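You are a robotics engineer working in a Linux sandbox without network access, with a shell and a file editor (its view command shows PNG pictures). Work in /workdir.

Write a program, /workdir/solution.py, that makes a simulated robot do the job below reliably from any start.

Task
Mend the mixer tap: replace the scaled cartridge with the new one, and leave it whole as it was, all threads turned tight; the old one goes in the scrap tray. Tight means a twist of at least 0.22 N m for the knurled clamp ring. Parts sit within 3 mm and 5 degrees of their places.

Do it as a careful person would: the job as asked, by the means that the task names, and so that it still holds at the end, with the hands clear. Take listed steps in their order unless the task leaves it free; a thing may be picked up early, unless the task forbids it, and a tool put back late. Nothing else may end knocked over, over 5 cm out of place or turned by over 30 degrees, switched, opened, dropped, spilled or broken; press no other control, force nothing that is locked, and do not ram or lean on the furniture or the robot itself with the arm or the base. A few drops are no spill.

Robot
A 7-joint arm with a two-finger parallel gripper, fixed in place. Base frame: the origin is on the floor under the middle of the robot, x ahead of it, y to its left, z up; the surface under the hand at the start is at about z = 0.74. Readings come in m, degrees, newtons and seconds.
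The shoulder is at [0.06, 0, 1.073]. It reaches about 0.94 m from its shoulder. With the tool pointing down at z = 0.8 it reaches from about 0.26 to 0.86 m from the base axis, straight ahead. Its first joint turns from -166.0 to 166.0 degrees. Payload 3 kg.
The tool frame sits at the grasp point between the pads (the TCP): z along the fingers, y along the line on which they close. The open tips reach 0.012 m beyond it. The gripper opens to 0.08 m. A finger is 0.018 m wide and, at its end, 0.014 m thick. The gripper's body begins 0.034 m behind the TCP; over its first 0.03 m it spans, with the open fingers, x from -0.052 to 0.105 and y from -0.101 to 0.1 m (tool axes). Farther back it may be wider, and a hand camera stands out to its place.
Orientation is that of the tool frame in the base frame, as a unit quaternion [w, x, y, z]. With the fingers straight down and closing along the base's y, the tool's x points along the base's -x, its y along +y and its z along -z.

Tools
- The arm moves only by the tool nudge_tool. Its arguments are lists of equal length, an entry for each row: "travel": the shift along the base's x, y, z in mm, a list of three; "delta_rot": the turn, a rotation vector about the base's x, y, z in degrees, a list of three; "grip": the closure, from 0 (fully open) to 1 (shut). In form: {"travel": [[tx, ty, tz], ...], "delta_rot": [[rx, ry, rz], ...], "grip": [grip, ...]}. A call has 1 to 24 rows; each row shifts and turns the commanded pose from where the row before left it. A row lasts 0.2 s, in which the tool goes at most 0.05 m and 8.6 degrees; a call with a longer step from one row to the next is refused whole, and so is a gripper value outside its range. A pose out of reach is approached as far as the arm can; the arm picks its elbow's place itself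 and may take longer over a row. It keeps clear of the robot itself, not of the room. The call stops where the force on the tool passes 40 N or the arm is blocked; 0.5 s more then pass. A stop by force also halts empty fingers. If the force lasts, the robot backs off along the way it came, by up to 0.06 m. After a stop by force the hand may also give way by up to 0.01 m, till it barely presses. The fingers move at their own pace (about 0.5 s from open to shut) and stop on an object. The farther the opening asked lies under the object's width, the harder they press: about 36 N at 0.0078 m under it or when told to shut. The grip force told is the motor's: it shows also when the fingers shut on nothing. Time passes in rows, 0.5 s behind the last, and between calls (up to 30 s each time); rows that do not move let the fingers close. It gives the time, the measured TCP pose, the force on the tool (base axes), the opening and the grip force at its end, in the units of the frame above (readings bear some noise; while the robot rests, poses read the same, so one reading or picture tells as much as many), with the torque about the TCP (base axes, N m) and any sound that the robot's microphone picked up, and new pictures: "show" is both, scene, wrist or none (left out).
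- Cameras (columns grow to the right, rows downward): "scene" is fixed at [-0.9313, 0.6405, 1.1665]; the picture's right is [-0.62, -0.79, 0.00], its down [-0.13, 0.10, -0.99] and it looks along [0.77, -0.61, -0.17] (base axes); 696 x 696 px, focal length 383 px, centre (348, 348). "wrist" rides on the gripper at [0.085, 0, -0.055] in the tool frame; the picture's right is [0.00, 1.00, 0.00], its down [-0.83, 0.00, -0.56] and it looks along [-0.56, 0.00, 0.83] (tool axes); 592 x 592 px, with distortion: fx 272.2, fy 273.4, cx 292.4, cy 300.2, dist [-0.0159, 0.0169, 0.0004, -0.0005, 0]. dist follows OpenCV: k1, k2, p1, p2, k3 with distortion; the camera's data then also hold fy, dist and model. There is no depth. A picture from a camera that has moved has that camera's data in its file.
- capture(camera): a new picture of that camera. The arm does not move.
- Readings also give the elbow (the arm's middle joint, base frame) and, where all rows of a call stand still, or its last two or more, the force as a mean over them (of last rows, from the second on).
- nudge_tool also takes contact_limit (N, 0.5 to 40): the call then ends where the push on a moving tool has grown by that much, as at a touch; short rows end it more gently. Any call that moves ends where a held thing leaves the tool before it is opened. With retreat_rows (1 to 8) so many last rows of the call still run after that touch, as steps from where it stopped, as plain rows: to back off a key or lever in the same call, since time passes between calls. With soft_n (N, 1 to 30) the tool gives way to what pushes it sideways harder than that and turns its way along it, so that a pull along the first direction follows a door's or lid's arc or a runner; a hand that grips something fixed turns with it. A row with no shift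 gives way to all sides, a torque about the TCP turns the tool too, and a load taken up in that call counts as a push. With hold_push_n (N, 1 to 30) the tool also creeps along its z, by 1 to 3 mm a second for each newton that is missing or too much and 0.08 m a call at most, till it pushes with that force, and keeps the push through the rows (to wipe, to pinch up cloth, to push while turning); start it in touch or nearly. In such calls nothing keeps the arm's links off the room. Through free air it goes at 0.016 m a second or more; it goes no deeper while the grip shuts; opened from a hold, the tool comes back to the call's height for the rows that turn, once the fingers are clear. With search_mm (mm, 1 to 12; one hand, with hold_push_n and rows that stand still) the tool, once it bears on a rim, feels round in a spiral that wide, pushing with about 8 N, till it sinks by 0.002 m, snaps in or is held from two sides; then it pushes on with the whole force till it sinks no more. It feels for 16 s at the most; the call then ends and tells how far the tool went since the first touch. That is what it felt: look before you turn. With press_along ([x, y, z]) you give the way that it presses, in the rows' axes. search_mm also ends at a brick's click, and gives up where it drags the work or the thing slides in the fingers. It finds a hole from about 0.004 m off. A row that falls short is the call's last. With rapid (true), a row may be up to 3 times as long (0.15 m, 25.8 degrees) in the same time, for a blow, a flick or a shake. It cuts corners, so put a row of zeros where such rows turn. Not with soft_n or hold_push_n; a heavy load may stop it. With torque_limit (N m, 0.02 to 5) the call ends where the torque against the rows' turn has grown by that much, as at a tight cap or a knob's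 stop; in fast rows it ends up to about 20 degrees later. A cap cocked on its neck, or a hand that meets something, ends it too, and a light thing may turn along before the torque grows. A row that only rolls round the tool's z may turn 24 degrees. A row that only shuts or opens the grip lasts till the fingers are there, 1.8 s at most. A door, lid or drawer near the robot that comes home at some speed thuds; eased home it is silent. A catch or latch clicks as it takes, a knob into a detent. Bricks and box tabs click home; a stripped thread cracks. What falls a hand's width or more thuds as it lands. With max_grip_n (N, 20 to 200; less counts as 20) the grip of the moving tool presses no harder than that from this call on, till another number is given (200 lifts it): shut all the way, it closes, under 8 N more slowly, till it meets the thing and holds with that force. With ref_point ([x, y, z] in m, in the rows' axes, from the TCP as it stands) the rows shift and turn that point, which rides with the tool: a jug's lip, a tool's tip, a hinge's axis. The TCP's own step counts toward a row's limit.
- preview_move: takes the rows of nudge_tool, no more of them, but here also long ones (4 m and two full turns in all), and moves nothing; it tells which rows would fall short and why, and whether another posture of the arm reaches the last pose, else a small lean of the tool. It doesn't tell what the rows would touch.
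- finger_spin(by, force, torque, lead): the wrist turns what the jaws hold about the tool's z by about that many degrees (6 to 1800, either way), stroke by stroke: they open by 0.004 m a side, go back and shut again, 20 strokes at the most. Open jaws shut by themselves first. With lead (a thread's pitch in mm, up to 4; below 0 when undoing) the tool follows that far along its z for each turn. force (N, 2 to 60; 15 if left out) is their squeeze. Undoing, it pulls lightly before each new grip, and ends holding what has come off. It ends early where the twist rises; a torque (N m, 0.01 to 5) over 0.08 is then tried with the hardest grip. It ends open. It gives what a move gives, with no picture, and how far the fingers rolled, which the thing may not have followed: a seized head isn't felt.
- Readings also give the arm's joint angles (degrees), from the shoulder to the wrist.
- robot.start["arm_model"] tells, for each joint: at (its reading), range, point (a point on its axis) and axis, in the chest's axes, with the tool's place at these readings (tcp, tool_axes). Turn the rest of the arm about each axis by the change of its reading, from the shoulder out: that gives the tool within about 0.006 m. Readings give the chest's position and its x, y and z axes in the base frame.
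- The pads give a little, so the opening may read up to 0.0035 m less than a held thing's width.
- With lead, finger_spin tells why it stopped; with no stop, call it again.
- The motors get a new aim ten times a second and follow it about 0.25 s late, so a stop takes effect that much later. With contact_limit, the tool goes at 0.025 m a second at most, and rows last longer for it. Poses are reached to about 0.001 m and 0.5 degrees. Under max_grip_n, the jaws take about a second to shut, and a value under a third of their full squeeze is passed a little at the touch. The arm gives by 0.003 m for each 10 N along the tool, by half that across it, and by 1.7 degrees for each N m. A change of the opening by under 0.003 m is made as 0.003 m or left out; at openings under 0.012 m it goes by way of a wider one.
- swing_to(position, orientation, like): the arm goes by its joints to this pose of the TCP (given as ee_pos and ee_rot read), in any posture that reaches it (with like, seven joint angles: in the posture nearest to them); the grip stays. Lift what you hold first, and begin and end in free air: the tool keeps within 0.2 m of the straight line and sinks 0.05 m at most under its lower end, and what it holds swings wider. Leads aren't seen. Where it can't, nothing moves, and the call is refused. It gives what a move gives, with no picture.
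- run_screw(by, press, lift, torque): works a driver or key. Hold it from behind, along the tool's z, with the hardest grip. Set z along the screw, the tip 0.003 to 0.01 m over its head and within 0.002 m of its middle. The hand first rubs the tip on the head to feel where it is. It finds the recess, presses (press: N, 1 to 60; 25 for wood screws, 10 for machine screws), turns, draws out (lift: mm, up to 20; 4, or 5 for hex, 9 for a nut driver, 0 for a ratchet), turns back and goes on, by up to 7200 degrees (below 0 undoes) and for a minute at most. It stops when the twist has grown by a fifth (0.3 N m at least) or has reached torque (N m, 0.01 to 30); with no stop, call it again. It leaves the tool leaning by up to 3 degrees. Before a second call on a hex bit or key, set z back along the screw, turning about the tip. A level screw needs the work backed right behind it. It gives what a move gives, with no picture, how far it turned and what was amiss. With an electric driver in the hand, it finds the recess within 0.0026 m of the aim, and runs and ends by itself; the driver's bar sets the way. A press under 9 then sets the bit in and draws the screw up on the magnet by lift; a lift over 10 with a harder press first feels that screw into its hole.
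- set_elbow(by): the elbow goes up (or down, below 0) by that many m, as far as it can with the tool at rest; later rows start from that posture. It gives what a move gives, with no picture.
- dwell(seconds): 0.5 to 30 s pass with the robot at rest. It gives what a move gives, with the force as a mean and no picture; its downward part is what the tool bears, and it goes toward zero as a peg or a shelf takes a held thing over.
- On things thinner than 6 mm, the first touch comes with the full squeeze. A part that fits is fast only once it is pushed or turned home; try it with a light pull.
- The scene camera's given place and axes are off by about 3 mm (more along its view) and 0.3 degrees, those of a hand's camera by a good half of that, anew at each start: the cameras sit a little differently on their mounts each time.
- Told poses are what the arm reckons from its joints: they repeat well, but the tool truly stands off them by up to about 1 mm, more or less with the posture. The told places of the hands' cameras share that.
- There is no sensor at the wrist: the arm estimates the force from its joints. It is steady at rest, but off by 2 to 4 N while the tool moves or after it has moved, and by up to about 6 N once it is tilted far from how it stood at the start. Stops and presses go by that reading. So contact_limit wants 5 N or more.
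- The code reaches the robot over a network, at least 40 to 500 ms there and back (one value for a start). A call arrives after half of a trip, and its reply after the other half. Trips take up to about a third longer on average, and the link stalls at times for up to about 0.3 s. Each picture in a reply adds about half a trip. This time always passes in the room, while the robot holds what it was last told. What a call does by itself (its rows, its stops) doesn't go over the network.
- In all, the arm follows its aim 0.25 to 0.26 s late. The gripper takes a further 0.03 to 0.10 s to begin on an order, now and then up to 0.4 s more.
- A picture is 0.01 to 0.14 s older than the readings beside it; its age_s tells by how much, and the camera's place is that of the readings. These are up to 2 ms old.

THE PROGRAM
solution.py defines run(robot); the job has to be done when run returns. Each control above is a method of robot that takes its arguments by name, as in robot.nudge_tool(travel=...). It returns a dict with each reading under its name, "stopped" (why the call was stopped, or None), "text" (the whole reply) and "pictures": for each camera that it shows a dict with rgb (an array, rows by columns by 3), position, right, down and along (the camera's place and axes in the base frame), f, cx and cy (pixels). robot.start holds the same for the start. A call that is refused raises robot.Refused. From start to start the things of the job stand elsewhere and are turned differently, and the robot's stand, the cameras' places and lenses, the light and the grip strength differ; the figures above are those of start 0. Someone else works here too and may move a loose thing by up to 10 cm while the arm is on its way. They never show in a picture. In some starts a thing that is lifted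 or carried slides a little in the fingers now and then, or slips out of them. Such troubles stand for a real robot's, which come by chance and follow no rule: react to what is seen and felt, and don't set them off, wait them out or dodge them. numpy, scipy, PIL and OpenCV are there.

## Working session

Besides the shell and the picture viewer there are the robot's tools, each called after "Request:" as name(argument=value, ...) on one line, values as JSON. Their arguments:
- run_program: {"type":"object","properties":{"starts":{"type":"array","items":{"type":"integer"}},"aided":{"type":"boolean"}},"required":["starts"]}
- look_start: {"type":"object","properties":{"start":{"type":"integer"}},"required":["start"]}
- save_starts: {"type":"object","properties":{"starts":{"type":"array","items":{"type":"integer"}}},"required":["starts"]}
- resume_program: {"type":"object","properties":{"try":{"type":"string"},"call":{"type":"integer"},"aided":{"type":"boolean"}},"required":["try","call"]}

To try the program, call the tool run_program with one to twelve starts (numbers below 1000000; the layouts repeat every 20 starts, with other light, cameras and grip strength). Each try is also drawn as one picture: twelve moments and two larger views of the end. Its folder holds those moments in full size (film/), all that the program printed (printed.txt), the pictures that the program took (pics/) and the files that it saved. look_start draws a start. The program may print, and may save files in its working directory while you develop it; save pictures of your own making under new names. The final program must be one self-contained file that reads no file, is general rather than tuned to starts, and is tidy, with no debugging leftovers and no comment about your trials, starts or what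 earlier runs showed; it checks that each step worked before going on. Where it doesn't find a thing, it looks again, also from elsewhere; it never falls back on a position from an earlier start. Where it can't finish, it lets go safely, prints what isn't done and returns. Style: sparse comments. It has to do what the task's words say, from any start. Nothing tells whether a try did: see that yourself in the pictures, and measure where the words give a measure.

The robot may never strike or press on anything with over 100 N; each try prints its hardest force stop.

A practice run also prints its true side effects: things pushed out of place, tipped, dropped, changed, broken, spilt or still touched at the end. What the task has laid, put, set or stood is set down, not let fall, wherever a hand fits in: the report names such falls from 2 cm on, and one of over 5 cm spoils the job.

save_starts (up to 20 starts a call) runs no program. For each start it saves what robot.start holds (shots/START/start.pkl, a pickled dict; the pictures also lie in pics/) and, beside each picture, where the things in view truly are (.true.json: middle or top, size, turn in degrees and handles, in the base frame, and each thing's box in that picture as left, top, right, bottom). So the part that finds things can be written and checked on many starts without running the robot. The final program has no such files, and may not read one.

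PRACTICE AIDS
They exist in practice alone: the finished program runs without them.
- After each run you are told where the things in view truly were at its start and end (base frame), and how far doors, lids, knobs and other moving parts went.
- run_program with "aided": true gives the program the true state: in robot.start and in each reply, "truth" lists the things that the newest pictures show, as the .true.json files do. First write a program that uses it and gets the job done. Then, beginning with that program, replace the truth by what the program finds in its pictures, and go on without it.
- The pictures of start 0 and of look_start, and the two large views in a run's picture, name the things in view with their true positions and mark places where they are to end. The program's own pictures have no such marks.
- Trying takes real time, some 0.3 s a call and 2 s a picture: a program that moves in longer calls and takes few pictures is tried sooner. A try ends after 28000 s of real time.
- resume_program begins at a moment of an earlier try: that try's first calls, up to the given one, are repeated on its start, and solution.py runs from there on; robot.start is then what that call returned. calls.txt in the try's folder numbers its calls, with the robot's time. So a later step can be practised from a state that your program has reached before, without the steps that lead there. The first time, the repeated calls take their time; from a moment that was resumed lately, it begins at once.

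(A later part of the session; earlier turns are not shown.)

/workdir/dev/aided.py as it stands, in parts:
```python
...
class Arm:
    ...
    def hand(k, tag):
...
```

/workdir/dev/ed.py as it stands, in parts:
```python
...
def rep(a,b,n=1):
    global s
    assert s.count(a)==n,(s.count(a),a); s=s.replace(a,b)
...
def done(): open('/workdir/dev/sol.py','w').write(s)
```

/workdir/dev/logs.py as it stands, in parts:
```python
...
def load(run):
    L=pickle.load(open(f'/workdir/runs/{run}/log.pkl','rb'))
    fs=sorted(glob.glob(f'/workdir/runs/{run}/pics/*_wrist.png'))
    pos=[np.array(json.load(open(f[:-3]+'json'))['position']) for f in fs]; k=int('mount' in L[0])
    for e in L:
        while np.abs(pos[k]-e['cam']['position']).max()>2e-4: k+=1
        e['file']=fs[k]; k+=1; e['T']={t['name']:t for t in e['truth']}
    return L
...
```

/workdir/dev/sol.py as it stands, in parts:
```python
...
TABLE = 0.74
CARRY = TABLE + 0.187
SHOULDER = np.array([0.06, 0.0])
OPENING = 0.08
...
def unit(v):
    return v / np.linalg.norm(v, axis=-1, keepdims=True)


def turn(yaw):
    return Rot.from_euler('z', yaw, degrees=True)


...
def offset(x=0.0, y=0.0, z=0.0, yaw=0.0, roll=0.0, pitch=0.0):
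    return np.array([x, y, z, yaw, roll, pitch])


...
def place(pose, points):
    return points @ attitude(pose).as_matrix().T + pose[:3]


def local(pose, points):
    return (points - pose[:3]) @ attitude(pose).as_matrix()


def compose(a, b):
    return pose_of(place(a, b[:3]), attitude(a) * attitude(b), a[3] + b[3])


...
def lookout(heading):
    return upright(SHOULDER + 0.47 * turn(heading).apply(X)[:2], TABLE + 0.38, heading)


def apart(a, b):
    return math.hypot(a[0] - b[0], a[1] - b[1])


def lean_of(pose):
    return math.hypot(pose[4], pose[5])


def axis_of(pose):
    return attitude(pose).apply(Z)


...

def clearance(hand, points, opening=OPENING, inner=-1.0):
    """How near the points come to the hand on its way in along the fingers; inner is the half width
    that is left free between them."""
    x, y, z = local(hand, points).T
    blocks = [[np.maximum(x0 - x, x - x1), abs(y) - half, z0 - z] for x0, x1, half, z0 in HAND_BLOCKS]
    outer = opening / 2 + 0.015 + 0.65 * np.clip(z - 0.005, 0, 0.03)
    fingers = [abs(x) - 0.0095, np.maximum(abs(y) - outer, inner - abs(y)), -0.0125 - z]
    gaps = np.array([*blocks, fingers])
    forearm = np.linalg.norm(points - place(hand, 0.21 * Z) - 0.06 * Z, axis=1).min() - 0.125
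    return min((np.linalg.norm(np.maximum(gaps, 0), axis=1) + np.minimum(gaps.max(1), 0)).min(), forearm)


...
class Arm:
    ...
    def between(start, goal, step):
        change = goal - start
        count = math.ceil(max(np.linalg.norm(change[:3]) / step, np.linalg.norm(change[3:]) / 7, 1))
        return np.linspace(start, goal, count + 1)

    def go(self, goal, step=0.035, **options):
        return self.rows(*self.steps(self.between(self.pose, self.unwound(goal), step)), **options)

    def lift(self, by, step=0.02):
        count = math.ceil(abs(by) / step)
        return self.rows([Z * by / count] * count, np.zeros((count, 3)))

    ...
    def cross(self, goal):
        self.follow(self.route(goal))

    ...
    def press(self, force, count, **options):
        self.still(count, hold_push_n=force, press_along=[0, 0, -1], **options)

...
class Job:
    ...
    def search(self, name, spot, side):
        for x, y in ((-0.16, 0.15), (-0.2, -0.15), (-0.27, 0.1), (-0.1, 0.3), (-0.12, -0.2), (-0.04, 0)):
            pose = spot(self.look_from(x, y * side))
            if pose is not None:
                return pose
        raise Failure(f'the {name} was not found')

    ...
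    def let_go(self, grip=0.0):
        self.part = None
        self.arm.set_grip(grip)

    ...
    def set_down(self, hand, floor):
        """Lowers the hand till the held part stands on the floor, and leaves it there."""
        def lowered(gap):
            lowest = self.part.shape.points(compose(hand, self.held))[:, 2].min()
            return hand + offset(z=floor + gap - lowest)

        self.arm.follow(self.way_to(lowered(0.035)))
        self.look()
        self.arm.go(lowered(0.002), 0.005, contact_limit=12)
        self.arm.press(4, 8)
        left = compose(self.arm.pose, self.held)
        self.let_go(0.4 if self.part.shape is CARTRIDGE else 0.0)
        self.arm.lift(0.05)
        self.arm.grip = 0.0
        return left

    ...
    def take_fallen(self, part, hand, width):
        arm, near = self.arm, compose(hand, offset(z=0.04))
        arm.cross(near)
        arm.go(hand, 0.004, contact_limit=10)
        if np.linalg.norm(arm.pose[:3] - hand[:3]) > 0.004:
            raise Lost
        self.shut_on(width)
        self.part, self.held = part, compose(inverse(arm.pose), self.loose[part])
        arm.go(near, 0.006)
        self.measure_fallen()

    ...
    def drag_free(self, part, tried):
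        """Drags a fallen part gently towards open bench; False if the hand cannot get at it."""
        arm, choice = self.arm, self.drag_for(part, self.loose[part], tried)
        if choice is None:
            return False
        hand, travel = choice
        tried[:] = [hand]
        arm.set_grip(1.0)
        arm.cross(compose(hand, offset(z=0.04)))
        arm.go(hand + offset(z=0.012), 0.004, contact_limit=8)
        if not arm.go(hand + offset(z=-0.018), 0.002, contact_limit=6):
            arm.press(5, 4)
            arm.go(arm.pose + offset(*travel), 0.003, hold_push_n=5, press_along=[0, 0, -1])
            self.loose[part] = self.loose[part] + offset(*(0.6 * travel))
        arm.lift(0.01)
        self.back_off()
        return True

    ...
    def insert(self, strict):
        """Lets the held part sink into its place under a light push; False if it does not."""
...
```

View /workdir/runs/030_start25/film.png

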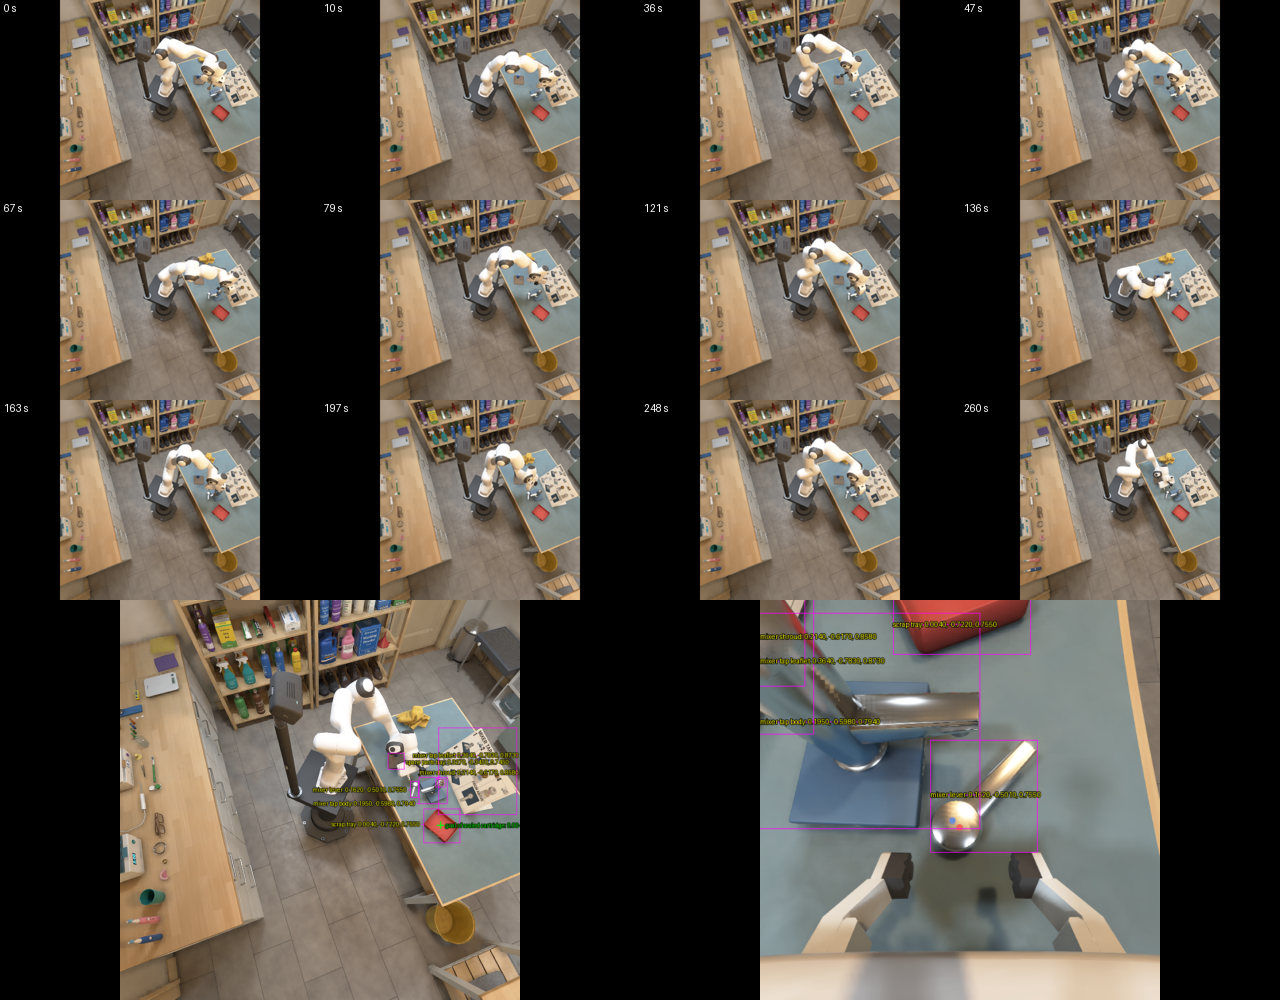

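```bash
cd /workdir && ls runs/030_start25/ runs/030_start25/pics runs/030_start25/film; grep -l "leant" runs/*/printed.txt | head; grep -h "blocked" runs/0*/printed.txt | cut -c1-200; python3 - <<'EOF'
import pickle,glob
f=sorted(glob.glob('/workdir/shots/*/start.pkl'))[0]
s=pickle.load(open(f,'rb')); print(f); 
import pprint; pprint.pprint(s['arm_model'],width=200)
EOF
```

```text
runs/030_start25/:
calls.txt
film
film.png
pics
printed.txt
solution.py

runs/030_start25/film:
00_0s.png
01_10s.png
02_36s.png
03_47s.png
04_67s.png
05_79s.png
06_121s.png
07_136s.png
08_163s.png
09_197s.png
10_248s.png
11_260s.png

runs/030_start25/pics:
126_scene.json
126_scene.png
126_wrist.json
126_wrist.png
runs/030_start25/printed.txt
 149.6    ! stopped in row 9: the arm was blocked; the commanded pose is now the m None  [459.8 475.6 766.1 y205.9 12.1 -53.0] [-0.5, 2.3, 0.7]
 259.4    ! stopped in row 9: the arm was blocked (forearm on something outside);  None  [216.1 -471.9 814.3 y46.8 -34.8 30.6] [1.0, 1.6, -1.9]
stopped in row 9: the arm was blocked (forearm on something outside); the commanded pose is now the measured one
{'stopped': 'stopped in row 9: the arm was blocked (forearm on something outside); the commanded pose is now the measured one', 'time': 259.4, 'ee_pos': [0.2163, -0.4721, 0.8144], 'ee_rot': [-0.356, -
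/workdir/shots/0/start.pkl
{'at': [56.83, -7.43, 0.58, 121.15, 0.37, 66.51, 57.71],
 'axis': [[0.0, 0.0, 1.0], [-0.8371, 0.5471, 0.0], [-0.0707, -0.1082, 0.9916], [-0.8426, 0.5386, -0.0013], [0.4935, 0.7711, -0.4024], [-0.8412, 0.5408, 0.0046], [-0.0061, -0.0009, -1.0]],
 'point': [[0.06, 0.0, 0.0], [0.06, 0.0, 0.0], [0.0377, -0.0342, 0.3133], [0.0817, 0.0347, 0.324], [0.289, 0.3589, 0.245], [0.289, 0.3589, 0.245], [0.3359, 0.4328, 0.1377]],
 'range': [[-164.0, 164.0], [-99.0, 99.0], [-164.0, 164.0], [6.0, 174.0], [-164.0, 164.0], [-33.0, 179.0], [-209.0, 119.0]],
 'slides': [False, False, False, False, False, False, False],
 'tcp': [0.3353, 0.4327, 0.0377],
 'tool_axes': [[-1.0, 0.0077, 0.0061], [0.0077, 1.0, -0.001], [-0.0061, -0.0009, -1.0]]}
```

```bash
cd /workdir && cat > dev/i1.py <<'EOF'
import pickle,glob,re,numpy as np,sys
sys.path.insert(0,'/workdir/dev')
from scipy.spatial.transform import Rotation as R
import sol
m=pickle.load(open('/workdir/shots/0/start.pkl','rb'))['arm_model']
def fk(q):
    P=np.array(m['point']+[m['tcp']],float); A=np.array(m['axis'],float)
    for i in range(7):
        r=R.from_rotvec(A[i]*(q[i]-m['at'][i]),degrees=True)
        P[i+1:]=r.apply(P[i+1:]-P[i])+P[i]
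        if i<6: A[i+1:]=r.apply(A[i+1:])
    return P+[0,0,1.073],A
if __name__=='__main__':
    P,A=fk([-162.6, -70.9, 119.8, 139.3, 61.1, 13.4, -132.1]); print(np.round(P*1000)); print(np.round(A,2))
    c=np.array([.363,-.316,.812]); print(c-P[5],np.linalg.norm(c-P[5]), (c-P[5])@A[5], (c-P[5])@A[4])
    rows=[]
    for f in glob.glob('/workdir/runs/02*/printed.txt'):
        for l in open(f):
            k=re.search(r'J (\[.*?\]) hand \[(.*?)\] lean (\d+)',l)
            if k:
                q=eval(k[1]); P,A=fk(q); h=np.array([float(x) for x in k[2].replace('y','').split()]); h[:3]/=1000
                ax=sol.place(h,0.207*sol.Z); off=P[5]-ax
                to=np.r_[sol.SHOULDER,1.073]-ax; up=sol.axis_of(h)
                rows.append((P[5][2]-.74,int(k[3]),np.round(off*1000),round(A[5][2],2),round(P[3][2]-.74,3),f[14:25],l[:7]))
    rows.sort(key=lambda r:r[0])
    for r in rows[:25]: print('%.0f'%(r[0]*1000),*r[1:])
    print(len(rows))
EOF
python3 dev/i1.py
```

```text
[[  60.    0. 1073.]
 [  60.    0. 1073.]
 [ 345.   89. 1176.]
 [ 379.   25. 1138.]
 [ 295. -286.  913.]
 [ 295. -286.  913.]
 [ 263. -417.  883.]
 [ 216. -472.  814.]]
[[ 0.    0.    1.  ]
 [ 0.3  -0.95  0.  ]
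 [ 0.9   0.28  0.33]
 [ 0.12  0.56 -0.82]
 [-0.41 -0.72 -0.55]
 [ 0.85 -0.09 -0.52]
 [-0.48 -0.54 -0.69]]
[ 0.06812085 -0.030095   -0.10095351] 0.12545026880162827 0.11304570642688362 0.049561178185826095
69 56 [-28.  48. -68.] 0.29 0.261 026_start9/  266.4 
97 53 [-26.  52. -66.] 0.3 0.247 024_start20  792.9 
106 54 [-12. -78. -41.] -0.67 0.38 025_start21  149.6 
132 39 [-41. -55. -55.] -0.03 0.495 024_start20  473.6 
144 33 [-39. -63. -47.] -0.14 0.488 029_start20  405.1 
156 30 [-25. -72. -44.] -0.01 0.531 026_start1/  369.2 
158 55 [-75. -45.  12.] -0.8 0.371 024_start20 1019.1 
158 37 [-67.  48. -32.] 0.49 0.429 025_start21  208.3 
158 57 [-69. -51.  20.] -0.81 0.386 026_start9/  837.5 
161 42 [-73.  44. -23.] 0.61 0.443 026_start12  495.2 
163 34 [-35. -76. -27.] 0.46 0.355 029_start22  180.1 
164 31 [-82.   2. -31.] 0.38 0.378 026_start12  564.4 
165 28 [-23. -75. -40.] -0.09 0.471 026_start1/  645.7 
167 59 [-75.  28.  37.] 0.75 0.347 026_start12 1246.9 
168 58 [-75. -27.  35.] -0.75 0.405 026_start9/  187.6 
169 37 [-69.  51. -20.] 0.56 0.43 025_start21  221.4 
171 49 [-63. -24. -57.] 0.39 0.35 024_start20 1197.0 
172 63 [-71.   6.  52.] 0.67 0.447 026_start34  394.6 
173 56 [-69.  44.  33.] 0.73 0.363 026_start9/  544.5 
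175 34 [-83. -15. -22.] 0.49 0.414 029_start22  396.9 
176 50 [-80.  37. -10.] 0.76 0.401 023_start28  319.0 
180 61 [-73.   2.  50.] 0.66 0.449 026_start34  336.9 
180 31 [-16. -84. -21.] -0.46 0.484 029_start30  353.9 
181 31 [-69. -31. -45.] -0.07 0.486 026_start31  596.2 
182 44 [-79. -39.   1.] -0.7 0.432 023_start23  464.7 
323
```

```bash
cd /workdir && cp dev/sol.py dev/sol_v3c.py && cat > /tmp/e.py <<'EOF'
import sys; sys.path.insert(0,'dev'); from ed import *
rep("SHOULDER = np.array([0.06, 0.0])", "SHOULDER = np.array([0.06, 0.0, 1.073])")
rep("SHOULDER + 0.47 * turn(heading).apply(X)[:2]", "SHOULDER + 0.47 * turn(heading).apply(X)")
rep('''def clearance(hand, points, opening=OPENING, inner=-1.0):
''', '''def forearm_clearance(hand, points):
    """The forearm ends beside the hand's axis, towards the shoulder, and hangs lower the more the hand leans."""
    wrist = place(hand, np.r_[0.088 * unit(local(hand, SHOULDER)[:2]), 0.207])
    below = min(np.linalg.norm(points - wrist, axis=1).min(), wrist[2] - TABLE + 0.015) - 0.08 - 0.0011 * lean_of(hand)
    return min(below, np.linalg.norm(points - place(hand, 0.21 * Z) - 0.06 * Z, axis=1).min() - 0.125)


def clearance(hand, points, opening=OPENING, inner=-1.0):
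''')
rep('''    forearm = np.linalg.norm(points - place(hand, 0.21 * Z) - 0.06 * Z, axis=1).min() - 0.125
    return min((np.linalg.norm(np.maximum(gaps, 0), axis=1) + np.minimum(gaps.max(1), 0)).min(), forearm)
''', '''    nearest = (np.linalg.norm(np.maximum(gaps, 0), axis=1) + np.minimum(gaps.max(1), 0)).min()
    return min(nearest, forearm_clearance(hand, points))
''')
rep('''        arm.cross(near)
        arm.go(hand, 0.004, contact_limit=10)
''', '''        with suppress(Failure):
            arm.cross(near)
            arm.go(hand, 0.004, contact_limit=10)
''')
rep('''        arm.cross(compose(hand, offset(z=0.04)))
        arm.go(hand + offset(z=0.012), 0.004, contact_limit=8)
        if not arm.go(hand + offset(z=-0.018), 0.002, contact_limit=6):
            arm.press(5, 4)
            arm.go(arm.pose + offset(*travel), 0.003, hold_push_n=5, press_along=[0, 0, -1])
            self.loose[part] = self.loose[part] + offset(*(0.6 * travel))
''', '''        with suppress(Failure):
            arm.cross(compose(hand, offset(z=0.04)))
            arm.go(hand + offset(z=0.012), 0.004, contact_limit=8)
            if not arm.go(hand + offset(z=-0.018), 0.002, contact_limit=6):
                arm.press(5, 4)
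                arm.go(arm.pose + offset(*travel), 0.003, hold_push_n=5, press_along=[0, 0, -1])
                self.loose[part] = self.loose[part] + offset(*(0.6 * travel))
''')
rep('''        left = compose(self.arm.pose, self.held)
        self.let_go(0.4 if''', '''        left = compose(self.arm.pose, self.held)
        self.arm.lift(0.001)
        self.let_go(0.4 if''')
done()
EOF
python3 /tmp/e.py; cat > dev/i2.py <<'EOF'
from i1 import *
from sol import *
pts=np.array([[.363,-.316,.812]])
print(forearm_clearance(np.array([.2161,-.4719,.8143,46.8,-34.8,30.6]),pts))
far=np.array([[3,3,3.]]); rows=[]
for f in glob.glob('/workdir/runs/02*/printed.txt'):
    for l in open(f):
        k=re.search(r'J (\[.*?\]) hand \[(.*?)\] lean (\d+)',l)
        if k:
            q=eval(k[1]); P,A=fk(q); h=np.array([float(x) for x in k[2].replace('y','').split()]); h[:3]/=1000
            w=place(h, np.r_[0.088 * unit(local(h, SHOULDER)[:2]), 0.207])
            low=min(P[5][2]-0.06,P[5][2]+0.085*A[5][2]-0.05)-.74
            rows.append((round(forearm_clearance(h,far)*1000),round(low*1000),int(k[3]),np.round((w-P[5])*1000),f[14:25],l[:7]))
rows.sort(key=lambda r:r[0])
for r in rows[:14]: print(*r)
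print()
rows.sort(key=lambda r:r[1])
for r in rows[:14]: print(*r)
EOF
cd dev; python3 i2.py
```

```text
0.05652453613377804
-14 105 59 [-61. -11. -79.] 029_start26 1087.5 
-13 105 59 [-60. -13. -78.] 029_start26 1172.6 
-6 134 61 [-72. -33. -77.] 029_start26  929.0 
12 9 56 [  -9. -128.   69.] 026_start9/  266.4 
12 99 64 [-41.   9. -41.] 023_start33  532.3 
14 -1 54 [26. -9. 33.] 025_start21  149.6 
23 37 53 [ -26. -121.   49.] 024_start20  792.9 
24 107 59 [ -7.  -7. -12.] 026_start12 1246.9 
24 140 54 [-21. -73. -63.] 029_start21  397.7 
25 137 65 [-50. -32. -36.] 029_start27 1190.0 
28 112 63 [-6. -7. -9.] 026_start34  394.6 
28 113 60 [-45.  12. -39.] 023_start33  266.8 
28 122 58 [-53.  11. -43.] 023_start33  748.7 
29 139 56 [-47.  -6. -43.] 023_start30  622.5 

14 -1 54 [26. -9. 33.] 025_start21  149.6 
12 9 56 [  -9. -128.   69.] 026_start9/  266.4 
23 37 53 [ -26. -121.   49.] 024_start20  792.9 
46 39 57 [11. -5. 16.] 026_start9/  837.5 
56 40 55 [ 16. -11.  23.] 024_start20 1019.1 
44 54 58 [ 4. -4.  5.] 026_start9/  187.6 
61 72 39 [-37.  91.  36.] 024_start20  473.6 
89 73 44 [ 14. -16.  21.] 023_start23  464.7 
41 82 58 [ 15.  13. -25.] 023_start25  416.6 
64 82 33 [-40.  94.  21.] 029_start20  405.1 
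43 83 58 [ 14.  10. -20.] 023_start25  277.2 
55 86 53 [-12.   7. -13.] 026_start9/  916.3 
53 88 59 [-7.  1. -6.] 023_start23  448.4 
67 92 31 [-54. 125. -14.] 029_start30  353.9 
```

```bash
cd /workdir/dev && cat > i3.py <<'EOF'
from i1 import *
from sol import *
import cv2
rows=[]
def add(q,h):
    P,A=fk(q); ax=place(h,0.21*Z); up=axis_of(h)
    t=up[:2]@unit((SHOULDER-h[:3])[:2])
    low=min(P[5][2]-0.06,P[5][2]+0.085*A[5][2]-0.05)
    rows.append((t,lean_of(h),ax[2]-low,ax[2]-.74,apart(h,SHOULDER)))
for f in glob.glob('/workdir/runs/02*/printed.txt'):
    for l in open(f):
        k=re.search(r'J (\[.*?\]) hand \[(.*?)\] lean (\d+)',l)
        if k:
            q=eval(k[1]); h=np.array([float(x) for x in k[2].replace('y','').split()]); h[:3]/=1000; add(q,h)
add([-162.6, -70.9, 119.8, 139.3, 61.1, 13.4, -132.1],np.array([.2161,-.4719,.8143,46.8,-34.8,30.6]))
print(rows[-1])
r=np.array(rows)
for a in np.arange(-0.9,0.9,0.1):
    s=r[(r[:,0]>=a)&(r[:,0]<a+0.1)]
    if len(s): print('%.1f'%a,len(s),'drop max %.0f median %.0f'%(s[:,2].max()*1e3,np.median(s[:,2])*1e3),'min axis height %.0f'%(s[:,3].min()*1e3), 'max lean %.0f'%s[:,1].max())
EOF
python3 i3.py
```

```text
(np.float64(0.3657717769885346), 46.3400474751591, np.float64(0.140629389718118), np.float64(0.2192791525746316), 0.4970481063237239)
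-0.8 4 drop max 28 median -2 min axis height 136 max lean 66
-0.7 3 drop max 4 median 1 min axis height 152 max lean 52
-0.6 6 drop max 54 median 12 min axis height 146 max lean 56
-0.5 8 drop max 29 median 17 min axis height 176 max lean 43
-0.4 22 drop max 57 median 30 min axis height 129 max lean 61
-0.3 15 drop max 48 median 31 min axis height 124 max lean 62
-0.2 25 drop max 80 median 18 min axis height 121 max lean 64
-0.1 39 drop max 108 median 43 min axis height 127 max lean 65
-0.0 56 drop max 110 median 50 min axis height 120 max lean 65
0.1 44 drop max 89 median 60 min axis height 126 max lean 62
0.2 41 drop max 94 median 52 min axis height 122 max lean 64
0.3 24 drop max 141 median 47 min axis height 149 max lean 58
0.4 19 drop max 119 median 85 min axis height 186 max lean 49
0.5 9 drop max 94 median 32 min axis height 146 max lean 54
0.6 4 drop max 150 median 129 min axis height 138 max lean 56
0.7 2 drop max 92 median 41 min axis height 190 max lean 59
0.8 3 drop max 28 median 27 min axis height 130 max lean 61
```

```bash
cd /workdir && cat > /tmp/e.py <<'EOF'
import sys; sys.path.insert(0,'dev'); from ed import *
rep("SHOULDER = np.array([0.06, 0.0, 1.073])", "SHOULDER = np.array([0.06, 0.0])")
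rep("SHOULDER + 0.47 * turn(heading).apply(X)", "SHOULDER + 0.47 * turn(heading).apply(X)[:2]")
between('def forearm_clearance(hand, points):', 'def clearance(hand', '''def forearm_clearance(hand, points):
    """The forearm counts as a ball, which hangs lower when the hand leans towards the shoulder."""
    sag = np.clip(0.25 * axis_of(hand)[:2] @ unit(SHOULDER - hand[:2]), 0, 0.09)
    centre = place(hand, 0.21 * Z) + (0.06 - sag) * Z
    return min(np.linalg.norm(points - centre, axis=1).min(), centre[2] - TABLE) - 0.125


''')
done()
EOF
cat dev/ed.py; python3 /tmp/e.py; grep -n -A22 "^def forearm_clearance" dev/sol.py; cat dev/h3.py | head -40
```

```text
s=open('/workdir/dev/sol.py').read()
def rep(a,b,n=1):
    global s
    assert s.count(a)==n,(s.count(a),a); s=s.replace(a,b)
def between(a,b,new):
    global s
    i=s.index(a); j=s.index(b,i); s=s[:i]+new+s[j:]
def done(): open('/workdir/dev/sol.py','w').write(s)
602:def forearm_clearance(hand, points):
603-    """The forearm counts as a ball, which hangs lower when the hand leans towards the shoulder."""
604-    sag = np.clip(0.25 * axis_of(hand)[:2] @ unit(SHOULDER - hand[:2]), 0, 0.09)
605-    centre = place(hand, 0.21 * Z) + (0.06 - sag) * Z
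606-    return min(np.linalg.norm(points - centre, axis=1).min(), centre[2] - TABLE) - 0.125
607-
608-
609-def clearance(hand, points, opening=OPENING, inner=-1.0):
610-    """How near the points come to the hand on its way in along the fingers; inner is the half width
611-    that is left free between them."""
612-    x, y, z = local(hand, points).T
613-    blocks = [[np.maximum(x0 - x, x - x1), abs(y) - half, z0 - z] for x0, x1, half, z0 in HAND_BLOCKS]
614-    outer = opening / 2 + 0.015 + 0.65 * np.clip(z - 0.005, 0, 0.03)
615-    fingers = [abs(x) - 0.0095, np.maximum(abs(y) - outer, inner - abs(y)), -0.0125 - z]
616-    gaps = np.array([*blocks, fingers])
617-    nearest = (np.linalg.norm(np.maximum(gaps, 0), axis=1) + np.minimum(gaps.max(1), 0)).min()
618-    return min(nearest, forearm_clearance(hand, points))
619-
620-
621-def hand_corners(opening):
622-    corners = [(0.052, 0.025, 0.044), (-0.098, 0.02, 0.048), (-0.105, 0.02, 0.06), (0.028, 0.101, 0.04),
623-               (-0.028, 0.101, 0.04), (0.009, opening / 2 + 0.014, -0.0125), (-0.009, opening / 2 + 0.014, -0.0125)]
624-    return np.vstack([corners, corners * np.array([1, -1, 1])])
from h1 import *
def sim(j,part,pose,txt):
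    t0=time.time(); ok=False
    for step in range(5):
        g=j.grasp_fallen(part,pose,[])
        if g is not None:
            txt+=' | GRASP lean %.0f room %.0f'%(lean_of(g[0]),1000*room_for(g[0],j.obstacles(part),opening_for(g[1]),g[1]/2)); ok=True; break
        g=j.drag_for(part,pose,[])
        if g is None: txt+=' | STUCK'; break
        d=g[1]*(1-0.005/np.linalg.norm(g[1]))
        txt+=' | push %s lean %.0f'%(np.round(turn(-j.tap[3]).apply(d)*1000)[:2],lean_of(g[0])); pose=pose+offset(*d)
        m=local(j.tap,middle_of(part,pose))
        if lean_of(pose)<60 or lean_of(pose)>120:
            on=-0.058<m[0]<0.055 and abs(m[1])<0.075; near=max(-0.058-m[0],m[0]-0.055,abs(m[1])-0.075)
            if on or near>0.022:
                inv=lean_of(pose)>90; pose=compose(j.tap,offset(m[0],m[1],0.015*on+inv*part.body.length*MM,roll=179.9*inv))
    print(txt,'%.0fs'%(time.time()-t0),flush=True); return ok
if __name__=='__main__':
    if sys.argv[1]=='a':
        j=job_at(load('026_start5'),40,[OLD,RING]); j.loose.pop(SHROUD,None)
        sim(j,SHROUD,np.array([.1234,-.592,.7653,1.5,118.9,97.6]),'5a'); sim(j,SHROUD,np.array([.1296,-.5647,.7591,-102.1,-8,178.2]),'5b')
    else:
        j=job_at(load('026_start22'),33,[OLD,RING]); j.loose.pop(SHROUD,None)
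        sim(j,SHROUD,np.array([.5403,.3427,.7544,-0.8,25.4,-25.6]),'22')
```

```bash
cd /workdir && awk '$2>590 && $2<625' runs/029_start35/calls.txt; awk '$1>560 && $1<625' runs/029_start35/printed.txt | cut -c1-200; cat > solution.py <<'EOF'
import numpy as np
def run(robot):
    def go(rz, g, n=1):
        r = robot.nudge_tool(travel=[[0,0,0]]*n, delta_rot=[[0,0,rz]]*n, grip=[g]*n); return r
    r = go(0, 0.25, 3); r = go(10, 0.25, 3); r = go(0, 0.25, 3); print('idle', r['torque'])
    r = go(0, 1.0, 6); print('shut', r['torque'], r['grip_width'], r['grasp_force'])
    for k in range(30):
        r = go(1.0, 1.0)
        print(k, r['joint angles'][6], r['torque'][2], [(t['yaw'], t['centre'][2]) for t in r.get('truth', []) if 'ring' in t['name'] and 'clamp' in t['name']])
    for k in range(10):
        r = go(5.0, 1.0)
        print(k, r['joint angles'][6], r['torque'][2], r.get('heard'))
EOF
```

```text
304 593.3 s nudge_tool
305 595.1 s nudge_tool
306 597.9 s nudge_tool
307 598.7 s nudge_tool
308 599.7 s nudge_tool
309 601.2 s nudge_tool
310 605.9 s nudge_tool
311 606.7 s nudge_tool
312 607.5 s nudge_tool
313 608.3 s nudge_tool
314 609.1 s nudge_tool
315 609.9 s nudge_tool
316 610.7 s nudge_tool
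317 611.5 s nudge_tool
318 612.3 s nudge_tool
319 613.5 s nudge_tool
320 614.5 s nudge_tool
321 617.7 s nudge_tool
322 618.5 s nudge_tool
323 619.7 s nudge_tool
324 621.6 s nudge_tool
325 622.5 s nudge_tool
326 624.0 s nudge_tool
 562.4   shut_on 0.0410 -> None w 0.0407 gf 25.4
 568.4   twist -224 of -224 F [2.2, 4.4, 0.0] T -0.04
 573.5   on_tap clamp ring -> [0.9 -0.0 2.0 y0.0 0.1 0.8] sup 0.67 #86 tap [615.8 283.7 739.4 y45.1 0.0 0.0]
 576.0   shut_on 0.0410 -> None w 0.0416 gf 24.9
 580.5   twist -225 of -225 F [8.1, 3.9, 0.0] T -0.2
 585.5   on_tap clamp ring -> [0.2 0.3 1.0 y0.0 -0.1 0.0] sup 0.64 #87 tap [615.9 283.9 739.4 y44.9 0.0 0.0]
 588.5   shut_on 0.0410 -> None w 0.0404 gf 25.3
 593.3   twist -225 of -225 F [4.5, 1.0, -0.1] T -0.16
 598.7   on_tap clamp ring -> [0.2 0.3 -0.1 y0.0 -0.1 -0.1] sup 0.62 #88 tap [615.7 283.7 739.4 y45.0 0.0 0.0]
 601.2   shut_on 0.0410 -> None w 0.0416 gf 25.2
 605.9   ! stopped in row 19: the torque grew by the amount asked; the commanded  None  [615.6 284.5 860.9 y-1.3 -0.0 -0.1] [0.7, 0.2, 1.0]
 605.9   twist -202 of -225 F [0.7, 0.2, 1.0] T -0.44
 612.3   is_tight -0.0700 -> True [0.23, 0.32, 0.2, 0.07, 0.15, -0.02, 0.3, 0.43]
 612.3  screw_down  -> True 
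 618.5  on_tap clamp ring -> [0.4 -0.2 -0.6 y0.0 0.1 0.3] sup 0.82 #89 tap [617.0 284.1 739.4 y44.1 0.0 0.0]
 618.5  is_home clamp ring -> True 
 618.5 install shroud
 618.5  pick shroud
 622.5   spot_part shroud [379.6 224.2 739.5 y0.0 0.0 0.0] 0.1400 -> [380.0 224.3 737.6 y0.0 0.0 0.0] sup 0.24 #90
 622.5   grasp_for view shroud -> [380.0 224.3 752.1 y40.0 0.0 0.0] 
```

Request:
resume_program(try="029_start35", call=318, aided=true)

```text
start 35: the program ran to its end; ended at 651 s after 44 calls; force stops 0; side effects: bt ring is still touched; picture: runs/031_start35/film.png
truly, at the start (base frame, m): new cartridge middle [0.36, 0.34, 0.774], turned 173.0 degrees; mixer shroud middle [0.617, 0.284, 0.858], turned -45.0 degrees; mixer lever middle [0.592, 0.26, 0.883], turned -45.0 degrees; scrap tray top [0.749, 0.037, 0.744], turned -73.0 degrees; spare parts tray middle [0.425, 0.443, 0.745], turned -31.0 degrees
truly, at the end (base frame, m): new cartridge middle [0.616, 0.283, 0.845], turned -47.0 degrees; knurled clamp ring middle [0.617, 0.284, 0.851], turned 98.0 degrees; mixer lever middle [0.538, 0.072, 0.755], turned -105.0 degrees; scaled cartridge middle [0.726, 0.033, 0.778], turned -87.0 degrees; mixer tap body middle [0.598, 0.266, 0.794], turned -46.0 degrees; mixer tap leaflet middle [0.753, 0.459, 0.873], turned -47.0 degrees; spare parts tray middle [0.425, 0.443, 0.745], turned -31.0 degrees; scrap tray middle [0.749, 0.037, 0.755], turned -73.0 degrees
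idle [-0.02, 0.11, 0.02]
shut [-0.1, 0.37, 0.18] 0.0412 24.9
0 28.1 -0.22 []
1 26.8 -0.26 []
2 25.9 -0.18 []
3 25.2 -0.13 []
4 24.0 0.02 []
5 23.0 0.04 []
6 22.6 -0.25 []
7 22.2 -0.55 []
8 21.1 -0.62 []
9 20.1 -0.47 []
10 19.0 -0.31 []
11 18.2 -0.24 []
12 16.9 -0.42 []
13 16.1 -0.3 []
14 15.2 -0.14 []
15 14.1 -0.13 []
16 13.3 -0.23 []
17 12.5 -0.33 []
18 11.5 -0.13 []
19 10.7 -0.12 []
20 9.6 -0.22 []
21 8.7 -0.15 []
22 7.8 -0.09 []
23 6.9 -0.11 []
24 6.0 -0.07 []
25 5.1 -0.13 []
26 4.2 -0.18 []
27 3.3 -0.04 []
28 2.4 -0.01 []
29 1.5 0.11 []
0 -3.0 0.06 None
1 -7.5 -0.07 None
2 -12.0 -0.13 None
3 -16.6 0.03 None
4 -21.2 0.06 None
5 -25.8 -0.03 None
6 -30.2 0.0 None
7 -34.8 0.06 None
8 -40.0 -0.15 None
9 -44.4 -0.13 None
```

```bash
cd /workdir && grep -il crack runs/*/printed.txt; awk '$1>770 && $1<960' runs/029_start32/printed.txt | cut -c1-200; echo; grep -h "DROP" runs/029_start30/printed.txt runs/029_start32/printed.txt; for s in 20 21 22 24 26 27 29 35; do echo $s; grep -h "DROP" runs/029_start$s/printed.txt; done
```

```text
 773.5   press 4 8 -> None F [-0.2, 0.8, 2.9] [-157.3 200.2 -1.0 y-0.0 0.4 -1.2]
 775.7   set_down [467.4 277.3 760.7 y45.0 0.9 -1.0] 0.7401 -> [469.6 279.8 739.2 y45.0 1.1 -0.6] 
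 776.5   spot_part clamp ring [469.6 279.8 739.2 y45.0 1.1 -0.6] 0.0600 -> [469.1 279.3 740.1 y0.0 0.0 0.0] sup 0.24 #78
 776.5 remove old cartridge
 782.4  on_tap old cartridge -> [-0.3 -0.2 0.9 y0.7 0.1 -0.2] sup 0.53 #79 tap [722.4 249.6 740.1 y45.0 0.0 0.0]
 782.4  take_off old cartridge [-0.3 -0.2 0.9 y0.7 0.1 -0.2]
 786.3   shut_on 0.0240 -> None w 0.0236 gf 44.9
 789.5   measure_held view -> None [-0.3 0.2 -52.5 y-2.5 -0.3 0.6]sup 0.65 #80 w 0.0236
 789.5  scrap 
 789.5   over_tray  -> [845.0 79.6 795.0 y5.8 0.0 0.0] 
 789.5   follow 187 187 187 187 187 187 187 187 far 210 turn -39
 793.2   ! None thud  [845.4 79.7 927.4 y5.7 0.2 0.0] [-1.5, 1.0, -0.6]
 793.2   DROP old cartridge [ -33. -207.  187.]
 793.2  scrap raised Lost() w 0.08
 797.5  on_tap old cartridge -> None sup 0.24 #81 tap [722.5 249.6 740.1 y44.9 0.0 0.0]
 797.5  retrieve old cartridge
 821.7   ! None None OUT OF REACH [863.4 26.0 936.5 y112.4 0.1 -0.1] [0.7, 0.9, -0.2]
 822.5   survey old cartridge at [ -35 -215   15] -> [ -36 -212   38] lean 1 sup 0.65 #87 TRUE [ -37 -212   38] tilt 0
 822.5   turn_over old cartridge list0
 837.3    grasp_fallen old cartridge [847.1 73.7 743.8 y0.1 -0.3 -0.4] list0 -> ([846.8 73.9 790.8 y15.1 1.8 -8.1] 0.0240) 
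 849.3    shut_on 0.0240 -> None w 0.0235 gf 44.8 J [1.1, 62.3, 6.2, 64.9, -5.7, 45.0, -7.9] hand [846.7 74.4 790.2 y15.3 2.0 -7.9] lean 8 F [-0.5, 0.6, -0.3]
 852.2    measure_fallen  -> None [-6.1 -0.2 -46.2 y-15.2 -1.1 9.8]sup 0.73 #89 lean 2 TRUE [ -42 -209   77] tilt 1
 852.2    take_fallen old cartridge [846.8 73.9 790.8 y15.1 1.8 -8.1] 0.0240 -> None held [-6.1 -0.2 -46.2 y-15.2 -1.1 9.8] #89
 852.2    follow 89 95 95 95 95 95 77 77 65 far 128 turn 5
 860.1    measure_fallen  -> None [-6.2 -0.1 -46.6 y-15.2 -1.0 10.0]sup 0.67 #90 lean 1 TRUE [-163 -249   53] tilt 2
 863.5    ! stopped in row 8: the force on the tool changed by as much as was aske None  [783.7 -41.6 786.6 y20.1 3.2 -9.7] [-0.1, 0.9, 0.2]
 863.5    lay_down view -> None J [-11.2, 49.8, 8.6, 90.4, -4.4, 30.9, -22.8] hand [783.7 -41.6 786.6 y20.1 3.2 -9.7] lean 10 F [-0.1, 0.9, 0.2] part lean 1 low 1.3
 868.8   turn_over  -> True 
 886.1   survey old cartridge at [-160 -250   33] -> [-161 -249   34] lean 1 sup 0.63 #94 TRUE [-162 -250   34] tilt 0
 886.1  retrieve  -> True 
 886.1  pick old cartridge
 902.0   spot_part old cartridge [784.8 -41.1 739.9 y-0.0 0.0 0.0] 0.1400 -> [784.8 -41.0 746.0 y7.6 0.0 0.0] sup 0.21 #95
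 902.0   grasp_for view old cartridge -> [784.8 -41.0 797.0 y7.6 0.0 0.0] 
 907.6   refit old cartridge [784.8 -41.0 746.0 y7.6 0.0 0.0] -> [783.4 -40.9 742.4 y7.7 0.0 0.0] sup 0.62 #96
 911.6   refit old cartridge [783.4 -40.9 742.4 y7.7 0.0 0.0] -> [784.5 -41.0 739.6 y8.1 0.0 0.0] sup 0.64 #97
 913.0   shut_on 0.0240 -> None w 0.0236 gf 44.9
 914.8   measure_held view -> None [1.2 0.5 -54.3 y0.7 -0.3 1.1]sup 0.69 #98 w 0.0236
 914.8  scrap 
 914.8   over_tray  -> [845.0 79.6 795.0 y5.8 0.0 0.0] 
 914.8   follow 187 187 187 187 187 187 far 136 turn -2
 918.9   measure_held view -> None [1.5 0.6 -54.0 y0.9 -0.3 1.2]sup 0.66 #99 w 0.0236
 918.9   spot_tray [866.8 81.8 740.0 y60.7 0.0 0.0] 0.2500 -> [868.8 81.6 740.0 y60.8 0.0 0.0] sup 0.66 #99
 918.9   follow 186 167 148 129 110 91 91 far 1 turn 0
 921.9   measure_held view -> None [1.1 0.4 -54.6 y0.6 -0.3 1.9]sup 0.71 #100 w 0.0236
 926.3   press 4 8 -> None F [-2.7, 0.2, 3.5] [-31.9 -208.3 2.7 y-38.4 0.9 1.8]
 929.1   set_down [845.0 79.6 795.0 y5.8 0.0 0.0] 0.7440 -> [847.0 79.6 742.8 y6.6 -0.6 1.9] 
 931.7  spot_tray [868.8 81.6 740.0 y60.8 0.0 0.0] 0.2500 -> [868.8 81.6 740.0 y60.8 0.0 0.0] sup 0.71 #101
 931.7  scrapped  -> True 
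 931.7 install new cartridge
 931.7  pick new cartridge
 936.4   spot_part new cartridge [505.9 414.4 743.7 y-6.3 0.0 0.0] 0.1400 -> [505.4 414.9 748.1 y-134.1 0.0 0.0] sup 0.28 #102
 936.4   grasp_for view new cartridge -> [505.4 414.9 799.1 y-134.1 0.0 0.0] 
 945.8   refit new cartridge [505.4 414.9 748.1 y-134.1 0.0 0.0] -> [505.8 414.9 744.3 y-133.6 0.0 0.0] sup 0.74 #103
 949.9   refit new cartridge [505.8 414.9 744.3 y-133.6 0.0 0.0] -> [505.4 414.6 743.5 y-133.5 0.0 0.0] sup 0.65 #104
 951.2   shut_on 0.0240 -> None w 0.0236 gf 44.8
 953.0   measure_held view -> None [-0.5 -0.5 -52.1 y-359.7 -0.2 1.1]sup 0.75 #105 w 0.0236
 953.0  insert  strict=True
 953.0   follow 90 94 97 101 104 108 112 115 119 123 126 130 133 137 141 144 148 152 155 159 178 178 178 178 178 181 184 184 far 272 turn -182

  89.1   DROP lever [-189. -126.   51.]
 268.4   DROP clamp ring [-64.  74. 148.]
 409.8   DROP old cartridge [ -73. -157.  187.]
 685.1   DROP clamp ring [ -2.  -1. 182.]
  59.1   DROP lever [-68.  75. 129.]
 739.8   DROP clamp ring [-21.  26. 181.]
 793.2   DROP old cartridge [ -33. -207.  187.]
1105.3   DROP shroud [-45. -30. 174.]
1283.2   DROP lever [-32.   8. 175.]
20
  58.8   DROP lever [-189. -125.   49.]
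 218.3   DROP clamp ring [-114. -122.  115.]
 537.7   DROP clamp ring [-13. -12. 179.]
21
 102.2   DROP shroud [-95.  62. 114.]
 310.3   DROP clamp ring [-79. -20. 137.]
 566.4   DROP new cartridge [-14.  36. 179.]
22
  97.2   DROP shroud [-123.   81.   96.]
 313.1   DROP clamp ring [-140.   18.  114.]
 521.8   DROP old cartridge [-22. -95. 187.]
 627.3   DROP clamp ring [ -0.   1. 180.]
24
  65.2   DROP lever [-160.  150.   50.]
 243.8   DROP clamp ring [-208.    1.   56.]
 303.3   DROP old cartridge [ -41. -132.  186.]
 558.8   DROP new cartridge [ -1.  -0. 163.]
 778.6   DROP lever [ -0.   1. 180.]
26
  72.8   DROP lever [-81.  52. 128.]
 329.8   DROP shroud [-195. -116.   60.]
 478.9   DROP clamp ring [  0.  -0. 186.]
 540.0   DROP old cartridge [ -1.   1. 178.]
 817.0   DROP shroud [-13.  -6. 173.]
1584.5   DROP lever [-99.  11. 119.]
27
  73.5   DROP lever [-189.  125.   51.]
 155.1   DROP shroud [-89. -42. 123.]
 774.1   DROP clamp ring [-36.  41. 162.]
1075.4   DROP shroud [-16.  -3. 174.]
29
  61.5   DROP lever [-158. -175.   51.]
 129.4   DROP shroud [-151.   98.   77.]
 305.1   DROP clamp ring [ -1.   0. 187.]
 357.4   DROP old cartridge [ -20. -122.  187.]
 667.4   DROP clamp ring [  1.   0. 180.]
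 995.0   DROP shroud [-24.  12. 173.]
35
  57.1   DROP lever [  0.  -0. 187.]
 101.2   DROP shroud [-65.  24. 155.]
 327.7   DROP clamp ring [-158.   18.   90.]
 636.6   DROP shroud [-91.  53. 112.]
 823.5   DROP lever [-53. -37. 160.]
```

```bash
cd /workdir && awk 'length>120{print FILENAME": "FNR": "length": "$0}' dev/sol.py; python3 -m pyflakes dev/sol.py 2>&1 | head; python3 - <<'EOF'
import ast,re,collections
s=open('/workdir/dev/sol.py').read(); t=ast.parse(s)
names=[]
for n in ast.walk(t):
    if isinstance(n,(ast.FunctionDef,ast.ClassDef)): names.append(n.name)
for n in t.body:
    if isinstance(n,ast.Assign):
        for x in ast.walk(n.targets[0]):
            if isinstance(x,ast.Name): names.append(x.id)
    if isinstance(n,(ast.Import,ast.ImportFrom)): names+=[a.asname or a.name for a in n.names]
for n in names:
    if len(re.findall(r'\b'+n+r'\b',s))<2: print('unused',n)
for f in ast.walk(t):
    if isinstance(f,ast.FunctionDef):
        loads={x.id for x in ast.walk(f) if isinstance(x,ast.Name) and isinstance(x.ctx,ast.Load)}
        st={x.id for x in ast.walk(f) if isinstance(x,ast.Name) and isinstance(x.ctx,ast.Store)}|{a.arg for a in f.args.args}
        u=st-loads-{'_','self'}
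        if u: print(f.name,u)
attrs=collections.Counter(re.findall(r'\.(\w+)',s))
for a in set(re.findall(r'self\.(\w+)',s)):
    if attrs[a]<2 and 'def '+a not in s: print('attr',a)
EOF
```

```text
dev/sol.py: 212: 121:                          [(23.6, 0, 5), (16, 15, 19)], outlined=[(23, 0, 15.5)], bores=[(21.3, -1, 16.2), (9.7, 0, 20)]),
dev/sol.py: 480: 122:     met, shown = np.array([(view.match(handle, reach)[2], view.shows(handle[:, 0])) for handle in handles]).swapaxes(0, 1)
dev/sol.py: 990: 124:             yield 30 * clutter(view, spot, footprint) + strain + 40 * crowding + 4 * abs(apart(spot, self.tap) - 0.23), spot
python3.13: No module named pyflakes
unused run
unused Y
push_home {'part'}
```

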